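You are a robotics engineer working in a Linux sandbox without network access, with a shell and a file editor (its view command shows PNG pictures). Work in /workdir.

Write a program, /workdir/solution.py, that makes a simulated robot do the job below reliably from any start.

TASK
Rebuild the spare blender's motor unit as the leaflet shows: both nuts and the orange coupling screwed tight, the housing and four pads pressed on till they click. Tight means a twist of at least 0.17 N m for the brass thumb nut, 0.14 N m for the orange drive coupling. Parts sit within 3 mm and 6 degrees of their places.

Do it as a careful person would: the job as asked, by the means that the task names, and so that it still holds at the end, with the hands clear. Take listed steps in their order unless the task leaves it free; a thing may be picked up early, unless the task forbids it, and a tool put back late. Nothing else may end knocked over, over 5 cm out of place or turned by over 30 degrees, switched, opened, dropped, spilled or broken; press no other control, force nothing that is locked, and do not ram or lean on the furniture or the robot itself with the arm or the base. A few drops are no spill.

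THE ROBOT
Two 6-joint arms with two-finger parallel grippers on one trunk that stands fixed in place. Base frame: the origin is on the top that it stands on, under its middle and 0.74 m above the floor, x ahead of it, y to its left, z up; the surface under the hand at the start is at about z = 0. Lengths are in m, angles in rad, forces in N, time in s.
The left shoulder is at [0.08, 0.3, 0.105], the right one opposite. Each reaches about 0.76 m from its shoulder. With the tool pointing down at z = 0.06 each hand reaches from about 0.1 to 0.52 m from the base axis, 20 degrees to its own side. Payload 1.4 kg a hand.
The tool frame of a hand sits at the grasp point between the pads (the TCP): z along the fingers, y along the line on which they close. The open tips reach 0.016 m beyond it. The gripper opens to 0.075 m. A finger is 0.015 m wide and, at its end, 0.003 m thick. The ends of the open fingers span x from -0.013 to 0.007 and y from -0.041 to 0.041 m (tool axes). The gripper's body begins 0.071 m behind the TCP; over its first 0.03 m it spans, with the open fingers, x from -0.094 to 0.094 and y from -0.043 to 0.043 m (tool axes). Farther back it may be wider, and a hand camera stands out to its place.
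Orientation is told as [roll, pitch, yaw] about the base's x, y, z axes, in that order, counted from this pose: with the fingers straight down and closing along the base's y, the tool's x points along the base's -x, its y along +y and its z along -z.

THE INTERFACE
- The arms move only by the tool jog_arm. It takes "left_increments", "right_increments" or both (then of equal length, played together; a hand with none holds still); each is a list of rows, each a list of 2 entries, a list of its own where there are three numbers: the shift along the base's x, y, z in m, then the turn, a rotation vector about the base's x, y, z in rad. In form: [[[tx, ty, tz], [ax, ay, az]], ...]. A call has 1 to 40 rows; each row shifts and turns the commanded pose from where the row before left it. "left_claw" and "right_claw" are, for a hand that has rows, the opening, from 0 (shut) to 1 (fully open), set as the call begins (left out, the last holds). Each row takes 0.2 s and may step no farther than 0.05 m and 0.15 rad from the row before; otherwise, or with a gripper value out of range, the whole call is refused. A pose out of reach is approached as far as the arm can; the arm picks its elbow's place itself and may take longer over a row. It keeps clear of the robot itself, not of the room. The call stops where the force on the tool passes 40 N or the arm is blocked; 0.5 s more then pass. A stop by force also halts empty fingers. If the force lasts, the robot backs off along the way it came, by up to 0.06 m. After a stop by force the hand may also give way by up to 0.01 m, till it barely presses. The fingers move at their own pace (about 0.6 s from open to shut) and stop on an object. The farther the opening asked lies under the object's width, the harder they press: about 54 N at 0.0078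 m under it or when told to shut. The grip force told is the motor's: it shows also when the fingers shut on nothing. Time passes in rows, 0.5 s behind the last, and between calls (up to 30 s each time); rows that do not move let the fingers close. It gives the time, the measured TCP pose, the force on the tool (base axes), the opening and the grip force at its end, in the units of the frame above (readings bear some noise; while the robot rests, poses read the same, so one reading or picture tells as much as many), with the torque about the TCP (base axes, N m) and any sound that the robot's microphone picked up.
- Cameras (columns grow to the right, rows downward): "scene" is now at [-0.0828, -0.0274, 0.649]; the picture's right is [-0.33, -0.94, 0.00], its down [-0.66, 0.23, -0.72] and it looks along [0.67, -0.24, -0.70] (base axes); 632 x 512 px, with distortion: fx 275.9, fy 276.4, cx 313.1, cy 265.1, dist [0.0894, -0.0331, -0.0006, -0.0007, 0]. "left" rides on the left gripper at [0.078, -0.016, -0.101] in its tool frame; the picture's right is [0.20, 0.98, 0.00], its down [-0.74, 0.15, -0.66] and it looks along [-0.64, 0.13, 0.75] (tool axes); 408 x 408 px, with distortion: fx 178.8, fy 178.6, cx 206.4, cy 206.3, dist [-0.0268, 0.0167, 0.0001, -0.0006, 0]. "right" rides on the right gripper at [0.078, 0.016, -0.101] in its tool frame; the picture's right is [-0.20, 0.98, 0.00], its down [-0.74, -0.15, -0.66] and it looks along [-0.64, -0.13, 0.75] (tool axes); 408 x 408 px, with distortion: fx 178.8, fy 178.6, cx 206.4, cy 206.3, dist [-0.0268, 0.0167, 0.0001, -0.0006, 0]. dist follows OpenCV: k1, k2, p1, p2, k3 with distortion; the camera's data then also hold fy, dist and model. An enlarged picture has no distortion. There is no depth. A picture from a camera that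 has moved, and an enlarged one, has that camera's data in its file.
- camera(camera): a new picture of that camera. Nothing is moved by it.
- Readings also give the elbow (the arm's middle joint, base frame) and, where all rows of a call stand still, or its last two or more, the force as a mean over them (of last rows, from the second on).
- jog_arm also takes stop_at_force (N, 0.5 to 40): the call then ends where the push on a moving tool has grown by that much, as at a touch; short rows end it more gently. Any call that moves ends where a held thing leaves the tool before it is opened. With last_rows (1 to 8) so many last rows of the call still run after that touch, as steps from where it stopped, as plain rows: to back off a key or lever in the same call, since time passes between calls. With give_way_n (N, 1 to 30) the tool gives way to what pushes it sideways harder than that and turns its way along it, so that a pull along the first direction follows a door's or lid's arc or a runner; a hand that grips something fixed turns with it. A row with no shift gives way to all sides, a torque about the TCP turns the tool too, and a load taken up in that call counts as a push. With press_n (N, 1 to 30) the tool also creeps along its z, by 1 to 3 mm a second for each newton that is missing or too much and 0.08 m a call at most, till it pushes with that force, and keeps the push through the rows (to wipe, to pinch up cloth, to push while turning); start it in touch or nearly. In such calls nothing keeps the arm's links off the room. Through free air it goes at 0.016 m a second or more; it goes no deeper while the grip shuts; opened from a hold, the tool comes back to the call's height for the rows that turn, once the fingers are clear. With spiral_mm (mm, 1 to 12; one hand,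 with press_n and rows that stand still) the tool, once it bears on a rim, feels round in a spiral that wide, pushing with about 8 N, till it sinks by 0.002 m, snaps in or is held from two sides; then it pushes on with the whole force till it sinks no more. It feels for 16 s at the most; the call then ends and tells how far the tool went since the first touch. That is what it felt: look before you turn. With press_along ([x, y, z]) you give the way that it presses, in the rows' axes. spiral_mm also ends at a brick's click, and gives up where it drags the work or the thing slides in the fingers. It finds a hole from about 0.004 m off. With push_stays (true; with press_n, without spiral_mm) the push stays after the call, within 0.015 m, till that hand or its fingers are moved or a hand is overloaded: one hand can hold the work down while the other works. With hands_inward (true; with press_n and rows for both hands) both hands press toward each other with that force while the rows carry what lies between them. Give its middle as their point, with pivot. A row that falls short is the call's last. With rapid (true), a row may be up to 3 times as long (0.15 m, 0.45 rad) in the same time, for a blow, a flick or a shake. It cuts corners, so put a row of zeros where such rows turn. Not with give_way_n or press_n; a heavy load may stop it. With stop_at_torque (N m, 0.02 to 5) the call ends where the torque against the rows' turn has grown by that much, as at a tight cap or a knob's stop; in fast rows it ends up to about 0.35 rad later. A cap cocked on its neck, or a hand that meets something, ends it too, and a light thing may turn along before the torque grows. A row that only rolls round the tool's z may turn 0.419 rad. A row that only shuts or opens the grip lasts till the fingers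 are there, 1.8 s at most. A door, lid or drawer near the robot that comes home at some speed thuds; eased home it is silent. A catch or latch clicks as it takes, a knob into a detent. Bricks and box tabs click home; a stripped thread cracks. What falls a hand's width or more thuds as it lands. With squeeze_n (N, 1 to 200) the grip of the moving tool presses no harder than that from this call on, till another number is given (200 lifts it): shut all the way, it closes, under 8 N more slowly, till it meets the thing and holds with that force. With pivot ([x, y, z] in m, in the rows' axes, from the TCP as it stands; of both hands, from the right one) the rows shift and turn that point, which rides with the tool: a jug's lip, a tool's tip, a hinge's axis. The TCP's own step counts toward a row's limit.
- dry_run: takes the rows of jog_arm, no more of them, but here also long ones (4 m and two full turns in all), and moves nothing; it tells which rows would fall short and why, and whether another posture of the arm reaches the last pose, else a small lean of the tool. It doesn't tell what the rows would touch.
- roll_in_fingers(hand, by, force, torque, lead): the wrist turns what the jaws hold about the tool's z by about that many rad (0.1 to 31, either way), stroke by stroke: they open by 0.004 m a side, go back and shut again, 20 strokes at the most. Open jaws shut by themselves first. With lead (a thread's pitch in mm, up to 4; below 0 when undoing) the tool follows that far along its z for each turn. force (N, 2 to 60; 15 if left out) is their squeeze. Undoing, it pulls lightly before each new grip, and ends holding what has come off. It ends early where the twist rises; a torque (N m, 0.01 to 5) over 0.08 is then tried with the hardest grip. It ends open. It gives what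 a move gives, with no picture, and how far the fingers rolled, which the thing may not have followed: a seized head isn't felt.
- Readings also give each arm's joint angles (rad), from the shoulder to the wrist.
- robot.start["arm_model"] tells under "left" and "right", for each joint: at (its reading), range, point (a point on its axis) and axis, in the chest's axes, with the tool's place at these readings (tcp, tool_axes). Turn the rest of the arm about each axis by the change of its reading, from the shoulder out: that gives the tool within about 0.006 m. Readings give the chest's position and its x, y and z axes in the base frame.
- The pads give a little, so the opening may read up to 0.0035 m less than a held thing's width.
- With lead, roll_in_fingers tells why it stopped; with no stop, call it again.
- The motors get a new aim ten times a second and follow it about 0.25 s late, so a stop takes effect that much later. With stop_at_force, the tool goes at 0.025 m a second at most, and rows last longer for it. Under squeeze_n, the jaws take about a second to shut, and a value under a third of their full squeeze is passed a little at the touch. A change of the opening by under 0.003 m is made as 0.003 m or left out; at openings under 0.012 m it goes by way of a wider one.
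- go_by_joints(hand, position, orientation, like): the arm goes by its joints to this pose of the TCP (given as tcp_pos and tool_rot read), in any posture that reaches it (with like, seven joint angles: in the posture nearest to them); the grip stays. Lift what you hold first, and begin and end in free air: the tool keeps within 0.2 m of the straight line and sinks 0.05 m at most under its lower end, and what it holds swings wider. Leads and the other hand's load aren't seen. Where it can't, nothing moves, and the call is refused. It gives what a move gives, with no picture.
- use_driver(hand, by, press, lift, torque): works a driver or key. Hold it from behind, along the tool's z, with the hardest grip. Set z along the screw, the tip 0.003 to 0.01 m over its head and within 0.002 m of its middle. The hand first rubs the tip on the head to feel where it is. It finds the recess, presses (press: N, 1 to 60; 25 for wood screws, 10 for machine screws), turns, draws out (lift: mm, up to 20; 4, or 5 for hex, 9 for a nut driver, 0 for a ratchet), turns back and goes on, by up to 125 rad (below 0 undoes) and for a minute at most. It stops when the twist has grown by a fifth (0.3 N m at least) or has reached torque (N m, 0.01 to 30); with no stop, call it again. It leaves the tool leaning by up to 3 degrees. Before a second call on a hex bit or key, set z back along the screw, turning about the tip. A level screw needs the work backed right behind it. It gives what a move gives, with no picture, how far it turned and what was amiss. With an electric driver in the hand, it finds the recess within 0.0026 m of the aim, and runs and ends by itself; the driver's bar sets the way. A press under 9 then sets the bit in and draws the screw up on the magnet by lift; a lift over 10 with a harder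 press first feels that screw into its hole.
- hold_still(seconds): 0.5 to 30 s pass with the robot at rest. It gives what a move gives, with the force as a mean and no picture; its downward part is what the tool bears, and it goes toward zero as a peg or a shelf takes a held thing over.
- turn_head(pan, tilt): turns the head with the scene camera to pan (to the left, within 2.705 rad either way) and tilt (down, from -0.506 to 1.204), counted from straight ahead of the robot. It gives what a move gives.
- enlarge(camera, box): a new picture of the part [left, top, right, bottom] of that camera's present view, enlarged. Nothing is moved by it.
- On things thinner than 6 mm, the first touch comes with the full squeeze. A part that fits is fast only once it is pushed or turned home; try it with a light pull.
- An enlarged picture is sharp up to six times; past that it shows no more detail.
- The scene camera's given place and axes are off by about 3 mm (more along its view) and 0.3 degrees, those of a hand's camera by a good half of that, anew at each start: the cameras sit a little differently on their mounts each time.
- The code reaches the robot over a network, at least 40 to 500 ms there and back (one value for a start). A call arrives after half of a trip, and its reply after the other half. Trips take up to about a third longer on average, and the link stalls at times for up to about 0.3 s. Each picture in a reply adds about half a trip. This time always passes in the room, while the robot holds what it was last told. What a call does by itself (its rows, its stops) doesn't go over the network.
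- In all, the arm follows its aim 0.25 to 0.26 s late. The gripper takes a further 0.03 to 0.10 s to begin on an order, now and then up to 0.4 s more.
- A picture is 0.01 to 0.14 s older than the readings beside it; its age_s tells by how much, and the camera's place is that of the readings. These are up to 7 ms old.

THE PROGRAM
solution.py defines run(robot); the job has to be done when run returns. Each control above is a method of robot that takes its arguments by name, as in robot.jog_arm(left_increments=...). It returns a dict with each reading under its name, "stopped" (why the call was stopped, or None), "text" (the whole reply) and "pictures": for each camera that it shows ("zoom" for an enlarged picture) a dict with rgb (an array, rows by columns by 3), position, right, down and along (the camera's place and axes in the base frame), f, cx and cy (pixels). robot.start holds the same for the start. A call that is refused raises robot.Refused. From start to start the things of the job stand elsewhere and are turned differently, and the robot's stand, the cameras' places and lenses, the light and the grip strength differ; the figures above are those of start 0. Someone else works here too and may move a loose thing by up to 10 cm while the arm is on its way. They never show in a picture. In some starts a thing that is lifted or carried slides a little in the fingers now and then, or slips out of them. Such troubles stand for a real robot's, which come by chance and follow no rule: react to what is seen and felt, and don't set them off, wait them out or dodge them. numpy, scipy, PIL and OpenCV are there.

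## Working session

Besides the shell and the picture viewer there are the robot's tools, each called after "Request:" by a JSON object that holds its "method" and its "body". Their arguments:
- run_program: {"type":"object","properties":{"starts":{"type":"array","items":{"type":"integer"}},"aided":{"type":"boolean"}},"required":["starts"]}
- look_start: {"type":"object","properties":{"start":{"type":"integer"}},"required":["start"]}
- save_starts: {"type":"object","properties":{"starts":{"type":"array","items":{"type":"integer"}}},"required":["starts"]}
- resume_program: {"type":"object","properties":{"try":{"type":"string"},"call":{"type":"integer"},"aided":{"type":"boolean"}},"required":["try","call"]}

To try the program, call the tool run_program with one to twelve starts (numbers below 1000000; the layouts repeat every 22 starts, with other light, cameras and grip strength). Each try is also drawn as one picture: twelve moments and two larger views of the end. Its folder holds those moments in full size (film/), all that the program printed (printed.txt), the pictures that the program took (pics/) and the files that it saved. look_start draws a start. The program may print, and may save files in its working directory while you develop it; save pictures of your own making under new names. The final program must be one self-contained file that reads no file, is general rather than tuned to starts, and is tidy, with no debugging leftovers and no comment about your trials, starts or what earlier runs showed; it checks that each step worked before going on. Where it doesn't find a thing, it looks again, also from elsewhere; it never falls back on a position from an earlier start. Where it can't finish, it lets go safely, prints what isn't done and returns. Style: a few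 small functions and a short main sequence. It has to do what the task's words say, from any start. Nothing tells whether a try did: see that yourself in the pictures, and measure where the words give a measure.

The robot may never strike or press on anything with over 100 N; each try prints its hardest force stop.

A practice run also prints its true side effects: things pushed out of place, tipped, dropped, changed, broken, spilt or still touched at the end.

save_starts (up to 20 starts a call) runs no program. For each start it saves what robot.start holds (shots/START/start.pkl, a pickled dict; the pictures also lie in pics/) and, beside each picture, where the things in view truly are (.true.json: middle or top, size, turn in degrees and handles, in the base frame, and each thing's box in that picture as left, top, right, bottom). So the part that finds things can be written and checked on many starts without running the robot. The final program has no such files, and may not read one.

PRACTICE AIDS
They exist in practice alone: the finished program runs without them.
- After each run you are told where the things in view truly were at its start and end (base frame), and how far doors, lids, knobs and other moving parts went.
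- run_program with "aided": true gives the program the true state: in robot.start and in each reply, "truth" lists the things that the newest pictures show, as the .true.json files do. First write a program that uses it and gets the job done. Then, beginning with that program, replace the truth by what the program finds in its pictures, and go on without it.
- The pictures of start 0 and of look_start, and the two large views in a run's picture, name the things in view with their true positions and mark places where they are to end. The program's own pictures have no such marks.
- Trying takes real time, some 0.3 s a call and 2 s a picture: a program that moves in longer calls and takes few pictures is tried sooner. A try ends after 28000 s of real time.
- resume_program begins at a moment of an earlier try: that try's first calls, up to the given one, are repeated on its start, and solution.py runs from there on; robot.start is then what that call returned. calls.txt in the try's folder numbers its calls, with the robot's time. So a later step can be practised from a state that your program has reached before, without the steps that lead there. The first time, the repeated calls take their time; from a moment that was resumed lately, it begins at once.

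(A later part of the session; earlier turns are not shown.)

View /tmp/a.png

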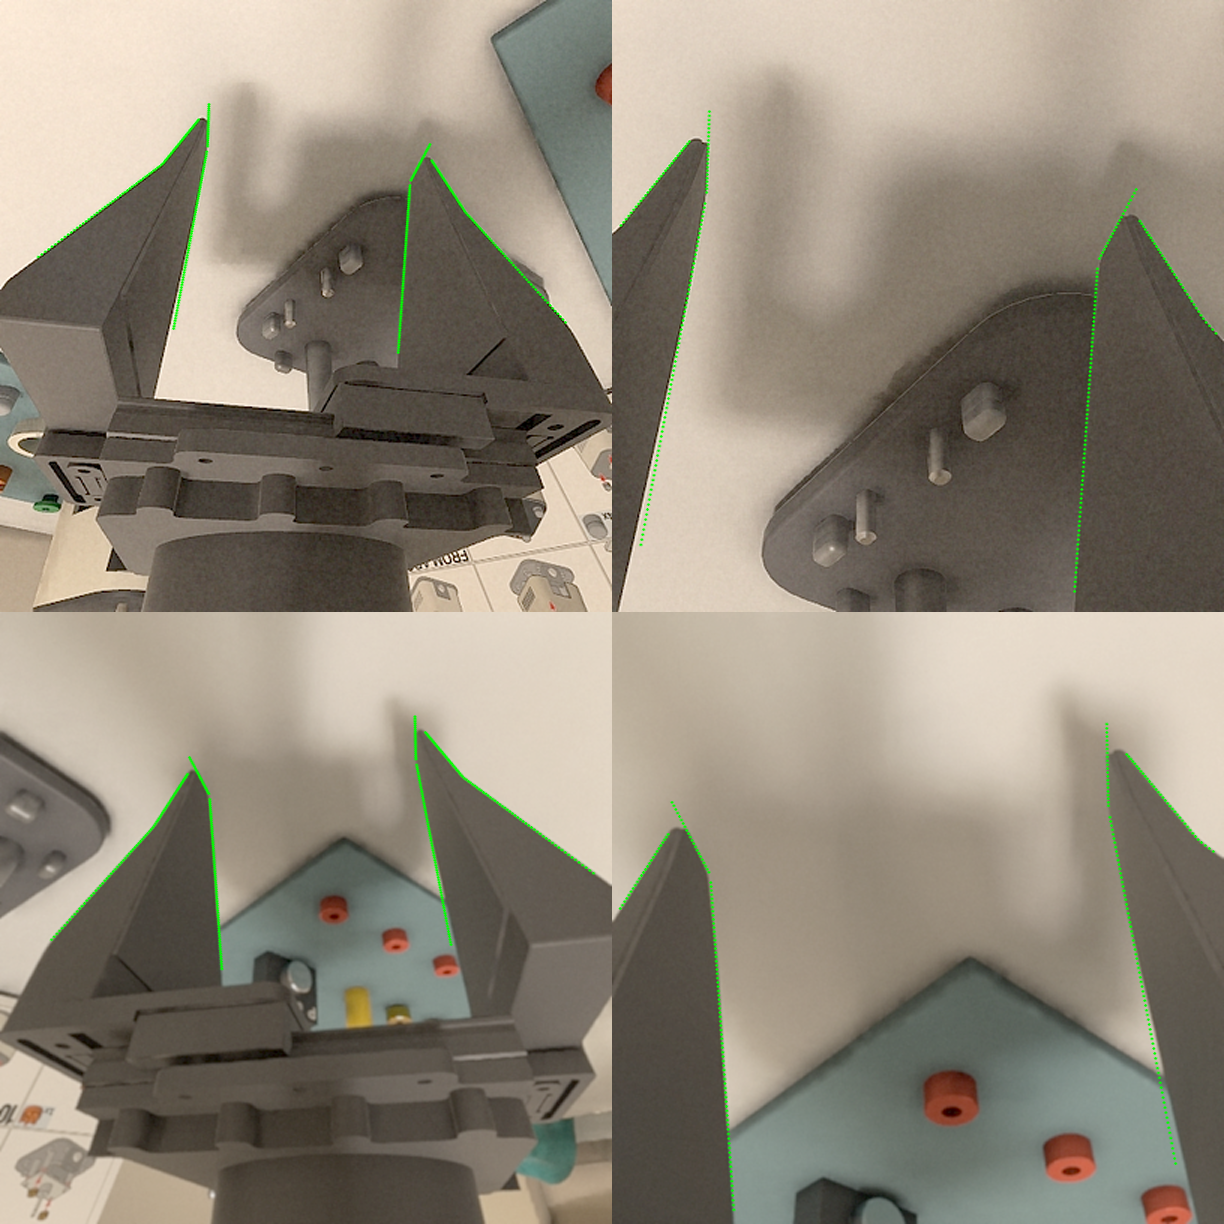

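```bash
cd /workdir && ls -la . src runs shots | head -100 && cat src/a_geometry.py src/b_vision.py
```

```text
.:
total 96
drwxr-xr-x  8 agent agent 4096 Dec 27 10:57 .
drwxr-xr-x 22 root  root  4096 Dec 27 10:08 ..
drwxr-xr-x  2 agent agent 4096 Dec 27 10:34 __pycache__
-rw-r--r--  1 agent agent 1640 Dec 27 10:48 an1.py
-rw-r--r--  1 agent agent 1246 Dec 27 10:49 an2.py
-rw-r--r--  1 agent agent  732 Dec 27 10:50 an3.py
-rw-r--r--  1 agent agent 1417 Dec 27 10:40 cal1.py
-rw-r--r--  1 agent agent 1207 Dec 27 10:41 cal2.py
-rw-r--r--  1 agent agent 1137 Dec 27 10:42 cal3.py
-rw-r--r--  1 agent agent 2317 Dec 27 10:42 cal4.py
-rw-r--r--  1 agent agent 1917 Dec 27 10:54 cal5.py
-rw-r--r--  1 agent agent 3089 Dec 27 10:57 cal6.py
-rw-r--r--  1 agent agent 2360 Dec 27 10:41 calib.py
-rw-r--r--  1 agent agent 3143 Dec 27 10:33 dev.py
-rw-r--r--  1 agent agent  556 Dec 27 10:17 mont.py
drwxr-xr-x  2 agent agent 4096 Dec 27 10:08 pics
drwxr-xr-x 12 agent agent 4096 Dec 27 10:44 runs
drwxr-xr-x 21 agent agent 4096 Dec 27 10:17 shots
-rw-r--r--  1 agent agent 2441 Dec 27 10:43 solution.py
drwxr-xr-x  2 agent agent 4096 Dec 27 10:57 src
drwxr-xr-x  3 agent agent 4096 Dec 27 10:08 start0
-rw-r--r--  1 agent agent 6582 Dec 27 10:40 vis0.py

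runs:
total 48
drwxr-xr-x 12 agent agent 4096 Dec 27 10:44 .
drwxr-xr-x  8 agent agent 4096 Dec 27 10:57 ..
drwxr-xr-x  4 agent agent 4096 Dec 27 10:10 001_start0
drwxr-xr-x  4 agent agent 4096 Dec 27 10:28 003_start0
drwxr-xr-x  4 agent agent 4096 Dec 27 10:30 004_start0
drwxr-xr-x  4 agent agent 4096 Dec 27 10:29 004_start2
drwxr-xr-x  4 agent agent 4096 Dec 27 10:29 004_start6
drwxr-xr-x  4 agent agent 4096 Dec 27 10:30 004_start7
drwxr-xr-x  4 agent agent 4096 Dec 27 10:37 005_start2
drwxr-xr-x  4 agent agent 4096 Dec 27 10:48 006_start0
drwxr-xr-x  4 agent agent 4096 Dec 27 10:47 006_start2
drwxr-xr-x  4 agent agent 4096 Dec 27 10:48 006_start7

shots:
total 84
drwxr-xr-x 21 agent agent 4096 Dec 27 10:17 .
drwxr-xr-x  8 agent agent 4096 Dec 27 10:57 ..
drwxr-xr-x  3 agent agent 4096 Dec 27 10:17 0
drwxr-xr-x  3 agent agent 4096 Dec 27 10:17 1
drwxr-xr-x  3 agent agent 4096 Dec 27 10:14 10
drwxr-xr-x  3 agent agent 4096 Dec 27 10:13 11
drwxr-xr-x  3 agent agent 4096 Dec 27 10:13 12
drwxr-xr-x  3 agent agent 4096 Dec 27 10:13 13
drwxr-xr-x  3 agent agent 4096 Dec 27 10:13 14
drwxr-xr-x  3 agent agent 4096 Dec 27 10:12 15
drwxr-xr-x  3 agent agent 4096 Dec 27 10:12 16
drwxr-xr-x  3 agent agent 4096 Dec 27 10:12 17
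drwxr-xr-x  3 agent agent 4096 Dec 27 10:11 18
drwxr-xr-x  3 agent agent 4096 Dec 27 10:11 19
drwxr-xr-x  3 agent agent 4096 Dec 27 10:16 2
drwxr-xr-x  3 agent agent 4096 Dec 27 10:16 3
drwxr-xr-x  3 agent agent 4096 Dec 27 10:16 4
drwxr-xr-x  3 agent agent 4096 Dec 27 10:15 6
drwxr-xr-x  3 agent agent 4096 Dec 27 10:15 7
drwxr-xr-x  3 agent agent 4096 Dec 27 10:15 8
drwxr-xr-x  3 agent agent 4096 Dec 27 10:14 9

src:
total 24
drwxr-xr-x 2 agent agent 4096 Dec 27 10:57 .
drwxr-xr-x 8 agent agent 4096 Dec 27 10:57 ..
-rw-r--r-- 1 agent agent 5830 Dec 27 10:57 a_geometry.py
-rw-r--r-- 1 agent agent 5779 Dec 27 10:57 b_vision.py
import cv2
import numpy as np
from scipy.spatial import ConvexHull
from scipy.spatial.transform import Rotation

cv2.setNumThreads(1)
MM = 0.001
DOWN = np.diag([-1.0, 1.0, -1.0])


class Trouble(Exception):
    """A step did not work."""


# ---------------------------------------------------------------- poses

def turn(vector):
    return cv2.Rodrigues(np.array(vector, float))[0]


def turn_of(R):
    return Rotation.from_matrix(R).as_rotvec()


def pose(position=(0, 0, 0), R=np.eye(3)):
    T = np.eye(4)
    T[:3, :3], T[:3, 3] = R, position
    return T


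def standing(x, y, z, yaw=0.0):
    return pose((x, y, z), turn((0, 0, yaw)))


def pointing(position, yaw, tilt=0.0):
    """A tool pose: heading yaw, the fingers tilted forward from straight down."""
    return pose(position, turn((0, 0, yaw)) @ turn((0, -tilt, 0)) @ DOWN)


def raised(T, dz):
    return pose((0, 0, dz)) @ T


def yaw_of(T):
    return np.arctan2(T[1, 0] - T[0, 1], T[0, 0] + T[1, 1])


def upright(T, z=None):
    return standing(T[0, 3], T[1, 3], T[2, 3] if z is None else z, yaw_of(T))


def wrap(angle, period=2 * np.pi):
    return (angle + period / 2) % period - period / 2


def gap(A, B):
    """The shift and the turn, in base axes, that lead from pose A to pose B."""
    return np.r_[B[:3, 3] - A[:3, 3], turn_of(B[:3, :3] @ A[:3, :3].T)]


def moved(T, step):
    return pose(T[:3, 3] + step[:3], turn(step[3:]) @ T[:3, :3])


def apply(T, points):
    return points @ T[:3, :3].T + T[:3, 3]


inv, norm = np.linalg.inv, np.linalg.norm


# ---------------------------------------------------------------- shapes (given in mm, kept in m)

def rim(x, y, z, hx, hy, r, spacing):
    """Points and tangents round a level rounded rectangle."""
    points, tangents = [], []
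    n = max(4, int(np.ceil(r * np.pi / 2 / spacing))) if r else 0
    for k, signs in enumerate([(1, 1), (-1, 1), (-1, -1), (1, -1)]):
        straight = 2 * ((hy if k % 2 else hx) - r)
        m = round(straight / spacing)
        a = np.r_[k + (np.arange(n) + 0.5) / max(n, 1), np.full(m, k + 1)] * np.pi / 2
        run = np.r_[np.zeros(n), (np.arange(m) + 0.5) / max(m, 1) * straight]
        t = np.c_[-np.sin(a), np.cos(a), 0 * a]
        corner = (x + signs[0] * (hx - r), y + signs[1] * (hy - r), z)
        points.append(corner + r * np.c_[np.cos(a), np.sin(a), 0 * a] + run[:, None] * t)
        tangents.append(t)
    return np.vstack(points) * MM, np.vstack(tangents)


def segment(a, b, spacing):
    a, b = np.array(a, float), np.array(b, float)
    n = max(2, int(norm(b - a) / spacing))
    return (a + np.outer((np.arange(n) + 0.5) / n, b - a)) * MM, np.tile((b - a) / norm(b - a), (n, 1))


def hull(points):
    """The bounding planes of a convex body."""
    return np.unique(np.round(ConvexHull(points).equations, 6), axis=0)


class Solid:
    """An upright cylinder or rounded box, wider by flare at its foot; with no height, a level outline.

    shows names the edges that a picture shows clearly: t(op rim), b(ottom rim), s(ides).
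    """

    def __init__(self, x, y, z0, z1, r, half=None, flare=0.0, shows="ts"):
        hx, hy = half or (r, r)
        self.size, self.shows = (x, y, z0, z1, r, hx, hy, flare), shows
        self.spacing = float(np.clip((hx + hy) / 16, 0.9, 3))
        ends = {"t": (z1, 0), "b": (z0, flare)}
        self.rims = [rim(x, y, z, hx + g, hy + g, r and r + g, self.spacing)
                     for key, (z, g) in ends.items() if key in shows]
        self.corners = self.planes = None
        if z1 > z0:
            self.corners = np.vstack([rim(x, y, z, hx + g, hy + g, max(r + g, 0.3), 1e3)[0]
                                      for z, g in ((z0 + 0.15, flare - 0.15), (z1 - 0.15, -0.15))])
            self.planes = hull(self.corners)

    def edges(self, eye):
        """Points and tangents of the rims, and of the sides as seen from eye."""
        x, y, z0, z1, r, hx, hy, flare = self.size
        found = list(self.rims)
        if z1 > z0 and "s" in self.shows:
            for signs in {(a * (hx > r), b * (hy > r)) for a in (1, -1) for b in (1, -1)}:
                centre = np.array([x + signs[0] * (hx - r), y + signs[1] * (hy - r)])
                d = eye[:2] / MM - centre
                spread = np.arccos(np.clip((r + flare * (z1 - eye[2] / MM) / (z1 - z0)) / norm(d), -1, 1))
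                for a in np.arctan2(d[1], d[0]) + np.array([spread, -spread])[:2 if r else 1]:
                    n = np.array([np.cos(a), np.sin(a)])
                    if not r or (0 < spread < np.pi and min(n * signs) >= 0):
                        found.append(segment([*centre + (r + flare) * n, z0], [*centre + r * n, z1],
                                             1.3 * self.spacing))
        return found


class Wire:
    """A line of straight edges that hides nothing."""
    corners = planes = None

    def __init__(self, *points):
        self.lines = [segment(a, b, 0.8) for a, b in zip(points, points[1:])]

    def edges(self, eye):
        return self.lines


def hole(x, y, z, r):
    return Solid(x, y, z, z, r)


def bodies(shape, T):
    """The planes of a shape's solids, with the shape at pose T."""
    return [s.planes @ inv(T) for s in shape if s.planes is not None]


def hidden(points, eye, planes):
    """Which points the convex body hides from eye."""
    a = points @ planes[:, :3].T + planes[:, 3]
    b = planes[:, :3] @ eye + planes[:, 3]
    out = ~((a > 0) & (b > 0)).any(1)
    a = a[out]
    t = a / (a - b + 1e-15)
    out[out] = np.where(a > 0, t, 0).max(1, initial=0) < np.where(b > 0, t, 1).min(1, initial=1)
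    return out


def clearance(points, obstacles):
    """Roughly the least distance from the points to the convex obstacles; below 0 inside one."""
    return min(((points @ p[:, :3].T + p[:, 3]).max(1).min() for p in obstacles), default=1.0)
from a_geometry import *  # dev


# ---------------------------------------------------------------- pictures

def camera_pose(picture):
    axes = np.c_[picture["right"], picture["down"], picture["along"]]
    return pose(picture["position"], Rotation.from_matrix(axes).as_matrix())


class View:
    """An undistorted picture, its camera's pose, and the bodies that are known to block it."""

    def __init__(self, picture, T, blockers=()):
        self.rgb, self.f, self.centre = picture["rgb"], picture["f"], np.array([picture["cx"], picture["cy"]])
        self.T, self.blockers = T, list(blockers)
        self.tones = cv2.GaussianBlur(np.sqrt(self.rgb.astype(np.float32) + 4), (0, 0), 0.8)

    def pixels(self, points):
        X = apply(inv(self.T), points)
        return self.centre + self.f * X[..., :2] / np.maximum(X[..., 2:], 0.01)

    def inside(self, pixels):
        return ((pixels > 4) & (pixels < np.array(self.rgb.shape[1::-1]) - 5)).all(-1)

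    def sample(self, pixels):
        u = pixels.astype(np.float32)
        return cv2.remap(self.tones, u[..., 0], u[..., 1], cv2.INTER_LINEAR, borderMode=cv2.BORDER_REPLICATE)

    def outline(self, shape, T, others=()):
        """The points and tangents, in the shape's own frame, of its edges that are in sight at pose T."""
        eye = (inv(T) @ self.T)[:3, 3]
        P, D = (np.vstack(c) for c in zip(*[e for s in shape for e in s.edges(eye)]))
        keep = self.inside(self.pixels(apply(T, P)))
        for planes in [b @ T for b in [*self.blockers, *others]] + bodies(shape, np.eye(4)):
            keep[keep] = ~hidden(P[keep], eye, planes)
        return P[keep], D[keep]

    def normals(self, P, D, T):
        U = self.pixels(apply(T, P))
        d = self.pixels(apply(T, P + 1e-5 * D)) - U
        return U, np.c_[-d[:, 1], d[:, 0]] / (norm(d, axis=1)[:, None] + 1e-12)

    def edges_near(self, U, N, reach):
        """For each pixel, the best edge within reach along its normal, and the strength of that edge."""
        k = np.arange(-int(reach) - 3, int(reach) + 4)
        line = U[:, None] + k[:, None] * N[:, None]
        profile = sum(self.sample(line + j * N[:, None, ::-1] * (1, -1)) for j in (-1.5, 0, 1.5)) / 3
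        g = norm(profile[:, 2:] - profile[:, :-2], axis=2) / 2
        mid, k, i = g[:, 1:-1], k[2:-2], np.arange(len(U))
        merit = ((mid >= g[:, :-2]) & (mid > g[:, 2:])) * np.minimum(mid, 0.5 + 0.2 * mid)
        j = (merit * np.exp(-0.5 * (k / (0.6 * reach)) ** 2)).argmax(1)
        a, b, c, found = g[i, j], g[i, j + 1], g[i, j + 2], merit[i, j] > 0
        offset = k[j] + 0.5 * (a - c) / np.minimum(a - 2 * b + c, -1e-6)
        return U + (offset * found)[:, None] * N, b * found

    def edge_maps(self, blur):
        """How clearly an edge runs through each pixel, for eight directions of its normal."""
        smooth = cv2.GaussianBlur(self.tones, (0, 0), blur)
        gx, gy = (cv2.Sobel(smooth, -1, *d, scale=max(blur, 1) / 8) for d in ((1, 0), (0, 1)))
        xx, xy, yy = (np.einsum("ijk,ijk->ij", a, b) for a, b in ((gx, gx), (gx, gy), (gy, gy)))
        across = np.array([np.sqrt(np.abs(xx * c * c + 2 * xy * c * s + yy * s * s))
                           for c, s in zip(np.cos(np.arange(8) * np.pi / 8), np.sin(np.arange(8) * np.pi / 8))])
        return np.clip(across - np.roll(across, 4, axis=0), 0, 0.4).astype(np.float32) / 0.4


def direction_bins(N):
    return np.round(np.arctan2(N[:, 1], N[:, 0]) / np.pi * 8).astype(int) % 8


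def snap(view, shape, T, reach, others=()):
    """Pose T shifted across the view, by up to reach, so that the outline lies best on edges."""
    P, D = view.outline(shape, T, others)
    if len(P) < 12:
        return T
    every = len(P) // 300 + 1
    U, N = view.normals(P[::every], D[::every], T)
    per_pixel = apply(inv(view.T) @ T, P)[:, 2].mean() / view.f
    k = max(1, round(reach / per_pixel / 25))
    n = int(reach / per_pixel / k) + 1
    maps = np.pad(view.edge_maps(0.8 * k), ((0, 0), (n * k, n * k), (n * k, n * k)))
    total = sum(maps[b, v:v + 2 * n * k + 1:k, u:u + 2 * n * k + 1:k]
                for b, (u, v) in zip(direction_bins(N), np.round(U).astype(int)))
    shift = (np.array(np.unravel_index(total.argmax(), total.shape))[::-1] - n) * k * per_pixel
    return pose(view.T[:3, :2] @ shift) @ T


def fit(view, shape, T, doubt, reach=0.0, others=()):
    """The pose near T at which the shape's edges lie on the picture's, and the share of them that do.

    doubt says how far T may be off: (sideways, up, tilt, yaw). reach is the width of a first rough search.
    """
    prior, stiffness = T, np.diag(1 / np.array(doubt)[[0, 0, 1, 2, 2, 3]] ** 2)
    if reach:
        T = snap(view, shape, T, reach, others)
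    for stage, window in enumerate((11, 8, 6, 4.5, 3.2, 2.5, 2.5)):
        if stage % 3 == 0:
            P, D = view.outline(shape, T, others)
            if len(P) < 12:
                return T, 0.0
        U, N = view.normals(P, D, T)
        targets, strength = view.edges_near(U, N, window)
        for width in np.array([0.5, 0.3, 0.2]) * window:
            local = inv(view.T) @ T
            X = apply(local, P)
            miss = ((targets - view.pixels(apply(T, P))) * N).sum(1)
            A = (np.c_[N, -(N * X[:, :2]).sum(1) / X[:, 2]] * view.f / X[:, 2:]) @ local[:3, :3]
            J = np.c_[A, np.cross(P, A)]
            weight = 0.5 * np.clip((strength - 0.08) / 0.25, 0, 1) / (1 + (miss / width) ** 2) ** 2
            drift = gap(np.eye(4), inv(prior) @ T)
            step = np.linalg.solve(J.T @ (J * weight[:, None]) + stiffness,
                                   J.T @ (weight * miss) - stiffness @ drift)
            T = T @ pose(step[:3], turn(step[3:]))
    return T, float(np.mean((abs(miss) < 1) & (strength > 0.15)))
```

```bash
cd /workdir && cat dev.py mont.py solution.py; cat calib.py; cat cal6.py
```

```text
import numpy as np, pickle, time
from scipy.spatial.transform import Rotation as Rot
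DOWN=np.diag([-1.,1,-1])
def rv(v): return Rot.from_rotvec(v).as_matrix()
def logR(R): return Rot.from_matrix(R).as_rotvec()
def pose(p,R):
    T=np.eye(4); T[:3,:3]=R; T[:3,3]=p; return T
def aim(yaw=0,tilt=0):
    return rv([0,0,yaw])@rv([0,-tilt,0])@DOWN
class Kin:
    def __init__(s,start,side):
        m=start['arm_model'][side]; k=[0,1,3,4,5,6]; c=np.array(start['chest position'])
        s.at=np.array(m['at'])[k]; s.rng=np.array(m['range'])[k]; s.pt=np.array(m['point'])[k]+c
        s.ax=np.array(m['axis'])[k]; s.ax/=np.linalg.norm(s.ax,axis=1)[:,None]
        s.T0=pose(np.array(m['tcp'])+c,Rot.from_matrix(np.array(m['tool_axes']).T).as_matrix())
    def fk(s,q):
        Rs=Rot.from_rotvec(s.ax*(q-s.at)[:,None]).as_matrix(); T=np.eye(4); A=[];P=[]
        for R,a,p in zip(Rs,s.ax,s.pt):
            A.append(T[:3,:3]@a);P.append(T[:3,:3]@p+T[:3,3]); T=T@pose(p-R@p,R)
        T=T@s.T0; A=np.array(A)
        return T,np.c_[np.cross(A,T[:3,3]-np.array(P)),A].T
    def ik(s,T,q):
        q=np.array(q,float)
        for i in range(40):
            F,J=s.fk(q); e=np.r_[T[:3,3]-F[:3,3],logR(T[:3,:3]@F[:3,:3].T)]
            if np.abs(e).max()<1e-6: return q
            d=np.linalg.solve(J.T@J+1e-6*np.eye(6),J.T@e); q+=d*min(1,0.4/np.abs(d).max())
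        return None
class Dev:
    def __init__(s,robot):
        s.r=robot; s.last=dict(robot.start); s.log=[]; s.pics=[]
        s.cmd={h:s.read(h) for h in('left','right')}
        if 'arm_model' in robot.start: s.kin={h:Kin(robot.start,h) for h in('left','right')}
    def read(s,h): return pose(s.last[h+'_tcp_pos'],Rot.from_euler('xyz',s.last[h+'_tool_rot']).as_matrix()@DOWN)
    def q(s,h): return np.array(s.last[h+'_joint angles'])[[0,1,3,4,5,6]]
    def call(s,name,**k):
        t=time.time(); r=getattr(s.r,name)(**k); s.last.update(r)
        s.log.append(dict(name=name,args=k,real=time.time()-t,cmd={h:T.copy() for h,T in s.cmd.items()},**{a:b for a,b in r.items() if a!='pictures'})); return r
    def rows(s,h,Ts,step=0.04,turn=0.14):
        rows=[]
        for T in Ts:
            d=T[:3,3]-s.cmd[h][:3,3]; w=logR(T[:3,:3]@s.cmd[h][:3,:3].T)
            n=int(max(1,np.ceil(np.linalg.norm(d)/step),np.ceil(np.linalg.norm(w)/turn)))
            rows+=[[list(d/n),list(w/n)]]*n; s.cmd[h]=T.copy()
        return rows
    def go(s,h,*Ts,step=0.04,claw=None,**k):
        if claw is not None: k[h+'_claw']=claw
        return s.call('jog_arm',**{h+'_increments':s.rows(h,Ts,step)},**k)
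    def pic(s,cam,box=None,tag=''):
        r=s.r.camera(camera=cam) if box is None else s.r.enlarge(camera=cam,box=[float(b) for b in box])
        p=dict(list(r['pictures'].values())[0]); p.update(cam=cam,box=box,tag=tag,state={a:b for a,b in s.last.items() if a not in('pictures','text','arm_model')}); s.pics.append(p); return p
    def save(s):
        pickle.dump(dict(log=s.log,pics=s.pics,start=s.r.start),open('data.pkl','wb'))
def project(p,X):
    d=np.atleast_2d(X)-p['position']; z=d@p['along']
    return np.c_[p['cx']+p['f']*(d@p['right'])/z,p['cy']+p['f']*(d@p['down'])/z]
import sys
from PIL import Image
def mont(files, out, cols=2, scale=1.0):
    ims=[Image.open(f).convert('RGB') if isinstance(f,str) else f for f in files]
    ims=[i.resize((int(i.width*scale),int(i.height*scale)),Image.LANCZOS) for i in ims]
    w=max(i.width for i in ims);h=max(i.height for i in ims)
    rows=(len(ims)+cols-1)//cols
    m=Image.new('RGB',(w*cols,h*rows))
    for k,i in enumerate(ims): m.paste(i,((k%cols)*w,(k//cols)*h))
    m.save(out)
if __name__=='__main__':
    mont(sys.argv[4:],sys.argv[1],int(sys.argv[2]),float(sys.argv[3]))
import sys; sys.path.insert(0,'/workdir')
from dev import *
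def run(robot):
    D=Dev(robot); tr={}
    for t in robot.start['truth']: tr.setdefault(t['name'].split()[-1],np.array(t['centre']))
    rng=np.random.default_rng(1); c=tr['chassis']
    h='left' if c[1]>0 else 'right'; sg=1 if h=='left' else -1
    p0=robot.start['pictures'][h]; C=np.linalg.inv(D.read(h))@pose(p0['position'],np.c_[p0['right'],p0['down'],p0['along']])
    def zoom(X,half,tag):
        x=np.linalg.inv(D.read(h)@C)@np.r_[X,1]; u=206.3+178.8*x[:2]/x[2]; u=np.clip(u,half,408-half)
        D.pic(h,[u[0]-half,u[1]-half,u[0]+half,u[1]+half],tag); D.pics[-1]['n']=len(D.log)
    try:
        T=D.cmd['left'].copy(); T[2,3]=0.15
        D.go('left',T,pose([0.22,0.29,0.15],DOWN))
        T=D.cmd[h].copy(); T[2,3]=0.15
        D.go(h,T,pose([0.2,sg*0.1,0.06],aim(-sg*0.9)))
        for o in(1,0.6,0.3,0):
            D.go(h,D.cmd[h],claw=o); D.pic(h,[70,120,340,390],'finger'); D.pic(h,[140,140,280,280],'tip')
        T=D.cmd[h].copy(); T[2,3]=0.14
        az=np.arctan2(c[1]-sg*0.3,c[0]-0.06)
        B=pose([c[0]-0.03*np.cos(az),c[1]-0.03*np.sin(az),0.125],aim(az))
        D.go(h,T,B,claw=1); zoom(c,100,'s')
        for i in range(40):
            d=rng.normal(size=3); d*=rng.choice([0.002,0.005,0.012])/np.linalg.norm(d)
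            T=B.copy(); T[:3,3]+=d; T[:3,:3]=rv(rng.normal(size=3)*0.01)@T[:3,:3]
            D.go(h,T,step=rng.choice([0.002,0.04]))
            if i<14: zoom(c,100,'s')
        K=D.kin[h]
        for i in range(12):
            T=B.copy(); T[:3,3]+=rng.normal(size=3)*0.004
            q=K.ik(T,D.q(h)); F=K.fk(q)[0]
            amp=[1,0.8,0.6,0.45,0.3] if i%2 else [1.2,1.05,0.9,0.8,0.7,0.6,0.5,0.4,0.3,0.2]
            D.go(h,*[K.fk(q+np.array([1,1,-1,1,1,1])*a*(-1)**j*np.array([.01,.016,.016,.016,.016,.016]))[0] for j,a in enumerate(amp)],T); D.log[-1]['dither']=len(amp)
        for dy,tilt,r,z in[(0,0,0.06,0.12),(0.8,0,0.04,0.12),(-0.8,0,0.04,0.12),(1.5,0,0.04,0.12),(-1.5,0,0.04,0.12),(0,0.3,0.06,0.14),(0,0.5,0.08,0.2),(0,0.6,0.1,0.27),(0,0.3,0.12,0.15),(0,0,0.13,0.08),(0,0,0.0,0.12),(0.5,0.4,0.1,0.17),(-0.5,0.4,0.1,0.17)]:
            T=D.cmd[h].copy(); T[2,3]=max(T[2,3],0.125); a=az+dy
            E=pose([c[0]-r*np.cos(a),c[1]-r*np.sin(a),z],aim(a,tilt)); E2=E.copy(); E2[2,3]=max(z,0.125)
            D.go(h,T,E2,E)
            if D.last['stopped']: D.cmd[h]=D.read(h)
            zoom(c,110,'b')
    finally: D.save()
import numpy as np
from vis0 import *
def allpts(model,eye):
    return np.vstack([p for s in model for p,t,k in s.lines(eye)])
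def calib(make,d,free,views,Ts,reach=(10,8,6,5,4,3,2.5,2.5),blocks=None,sig=None,ps=3.0):
    """joint fit of shape numbers and poses"""
    from scipy.spatial import cKDTree
    d=dict(d); Ts=[T.copy() for T in Ts]; n=len(free); m=len(views); Ts0=[T.copy() for T in Ts]
    for R in reach:
        M=make(d); Md=[[make({**d,k:d[k]+e}) for e in(1e-3,-1e-3)] for k in free]; data=[]
        for i,(v,T) in enumerate(zip(views,Ts)):
            P,X,U,N,I=seen(v,M,T,blocks[i] if blocks else ()); off,g=edges(v,U,N,R*(getattr(v,'k',1))); eye=np.linalg.inv(T)[:3,3]/MM
            A0=allpts(M,eye); idx=cKDTree(A0).query(P/MM)[1]; dP=np.zeros((n,)+P.shape)
            for j in range(n):
                for e,Mm in zip((1e-3,-1e-3),Md[j]):
                    A1=allpts(Mm,eye)
                    if A1.shape==A0.shape and np.abs(A1-A0).max()<0.02: dP[j]=(A1-A0)[idx]/e*MM; break
            data.append([P,U+off[:,None]*N,N,np.clip((g-0.08)/0.25,0,1),dP])
        tot=np.zeros(n)
        for it in range(4):
            H=np.zeros((n+6*m,n+6*m)); b=np.zeros(n+6*m); H[:n,:n]=np.eye(n)/ps**2; b[:n]=-tot/ps**2; rms=[]
            for i,(v,T,(P,Q,N,w0,dP)) in enumerate(zip(views,Ts,data)):
                P=P+np.einsum('j,jab->ab',tot,dP); X=app(T,P); r=((Q-v.px(X))*N).sum(1)
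                A=np.c_[N,-(N*X[:,:2]).sum(1)/X[:,2]]*v.f/X[:,2:]@T[:3,:3]
                J=np.zeros((len(r),n+6*m)); J[:,:n]=np.einsum('ab,jab->aj',A,dP); J[:,n+6*i:n+6*i+6]=np.c_[A,np.cross(P,A)]
                w=w0/(1+(r/(R*(0.5 if it<2 else 0.25)))**2)**2; H+=J.T@(J*w[:,None]); b+=J.T@(w*r); rms.append((round(np.sqrt((w*r*r).sum()/w.sum()),2),round(np.mean((abs(r)<1)*(w0>0.2)),2)))
                W0=1/np.array(sig if sig is not None else [.02]*3+[.2]*3)**2; E=np.linalg.inv(Ts0[i])@T; sl=slice(n+6*i,n+6*i+6)
                H[sl,sl]+=np.diag(W0); b[sl]-=W0*np.r_[E[:3,3],logR(E[:3,:3])]
            x=np.linalg.solve(H,b); tot+=x[:n]
            for i in range(m): e=x[n+6*i:n+6*i+6]; Ts[i]=Ts[i]@pose(e[:3],rv(e[3:]))
        for k,t in zip(free,tot): d[k]+=t
    sd=np.sqrt(np.diag(np.linalg.inv(H)))[:n]*0.5
    print(' '.join(f'{k}={d[k]:.2f}({s:.2f})' for k,s in zip(free,sd))); print([(float(a),float(b)) for a,b in rms])
    return d,Ts
import sys,pickle,glob; sys.path.insert(0,'/workdir/src')
from b_vision import *
from PIL import Image
from mont import mont
from scipy.optimize import minimize
np.set_printoptions(linewidth=200,suppress=True,precision=2)
def read(st,h): return pose(st[h+'_tcp_pos'],Rotation.from_euler('xyz',st[h+'_tool_rot']).as_matrix()@DOWN)
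def wires(d,w):
    W=[]
    for s in(1,-1):
        y=lambda v:s*(w/2+v)
        W+=[Wire((d[0],y(d[1]),12),(d[2],y(d[3]),d[4]),(d[5],y(d[6]),-50)),Wire((d[7],y(0),13),(d[8],y(0),-35)),Wire((d[9],y(0),12.5),(d[7]+1,y(0),d[10]))]
    return W
d=np.array([6,1.8,5.5,6.8,-12,6,21.5,-7,-46,6,14.])
Vs=[]
for f in glob.glob('runs/006_start*/data.pkl'):
    D=pickle.load(open(f,'rb'))
    for p in D['pics']:
        if p['tag'] in('finger','tip') and p['state'][p['cam']+'_grip_width']>0.04:
            C=inv(read(p['state'],p['cam']))@camera_pose(p); Vs.append((f,View(p,C),p['state'][p['cam']+'_grip_width']*1000))
def draw(v,shape,T,scale=2):
    im=cv2.resize(np.clip((v.rgb/255.)**0.6*280,0,255).astype(np.uint8),None,fx=scale,fy=scale,interpolation=cv2.INTER_CUBIC)
    for u in (v.pixels(apply(T,v.outline(shape,T)[0]))+0.5)*scale-0.5: cv2.circle(im,(int(round(u[0]*16)),int(round(u[1]*16))),12,(0,255,0),-1,cv2.LINE_AA,4)
    return Image.fromarray(im)
Ts=[np.eye(4)]*len(Vs)
for rnd in range(6):
    Ts=[fit(v,wires(d,w),np.eye(4),(.003,.003,.002,.002),0.004)[0] for f,v,w in Vs]
    fs=sorted({f for f,v,w in Vs}); H=np.zeros((20,20)); b=np.zeros(20)
    for (f,v,w),T in zip(Vs,Ts):
        pts=lambda d:np.vstack([np.linspace(l[0][0],l[0][-1],25) for W in wires(d,w) for l in W.lines]); P=pts(d); Dn=np.vstack([np.tile(l[1][0],(25,1)) for W in wires(d,w) for l in W.lines])
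        U,N=v.normals(P,Dn,T); Q,g=v.edges_near(U,N,5 if rnd<3 else 2.5); k=fs.index(f); U=v.pixels(P); r=((Q-U)*N).sum(1); r0=((Q-v.pixels(apply(T,P)))*N).sum(1)
        J=np.zeros((len(P),20))
        for j in range(11): e=np.zeros(11); e[j]=1e-3; J[:,j]=np.clip(((v.pixels(pts(d+e))-U)*N).sum(1)/1e-3,-20,20)
        for j in range(3): J[:,11+3*k+j]=((v.pixels(P+np.eye(3)[j]*1e-6)-U)*N).sum(1)/1e-3
        wt=(g>0.3)*v.inside(U)/(1+r0**2)**2; H+=J.T@(J*wt[:,None]); b+=J.T@(wt*r)
    x=np.linalg.solve(H+np.diag([1.]*11+[3.]*9),b); d=d+x[:11]; print(d,x[11:])
for (f,v,w) in Vs: T,s=fit(v,wires(d,w),np.eye(4),(.003,.003,.002,.002),0.004); print(f[5:15],round(v.f),round(w),T[:3,3]*1000,round(s,2))
mont([draw(Vs[i][1],wires(d,Vs[i][2]),Ts[i],1.5) for i in(0,1,4,5)],'/tmp/a.png',2)
E={'left':[],'right':[]}
for f in glob.glob('shots/*/start.pkl'):
    st=pickle.load(open(f,'rb'))
    for h in E:
        p=dict(st['pictures'][h]); K=np.array([[p['f'],0,p['cx']],[0,p['fy'],p['cy']],[0,0,1]]); K2=np.array([[400,0,204],[0,400,150],[0,0,1.]])
        p['rgb']=cv2.undistort(p['rgb'],K,p['dist'],None,K2); p.update(f=400,cx=204,cy=150); C=inv(read(st,h))@camera_pose(p)
        T,s=fit(View(p,C),wires(d,74.9),np.eye(4),(.003,.003,.002,.002),0.004); E[h].append(np.r_[T[:3,3]*1000,s,C[:3,3]*1000])
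for h in E: e=np.array(E[h]); print(h,np.median(e,0),e.mean(0),e.std(0))
```

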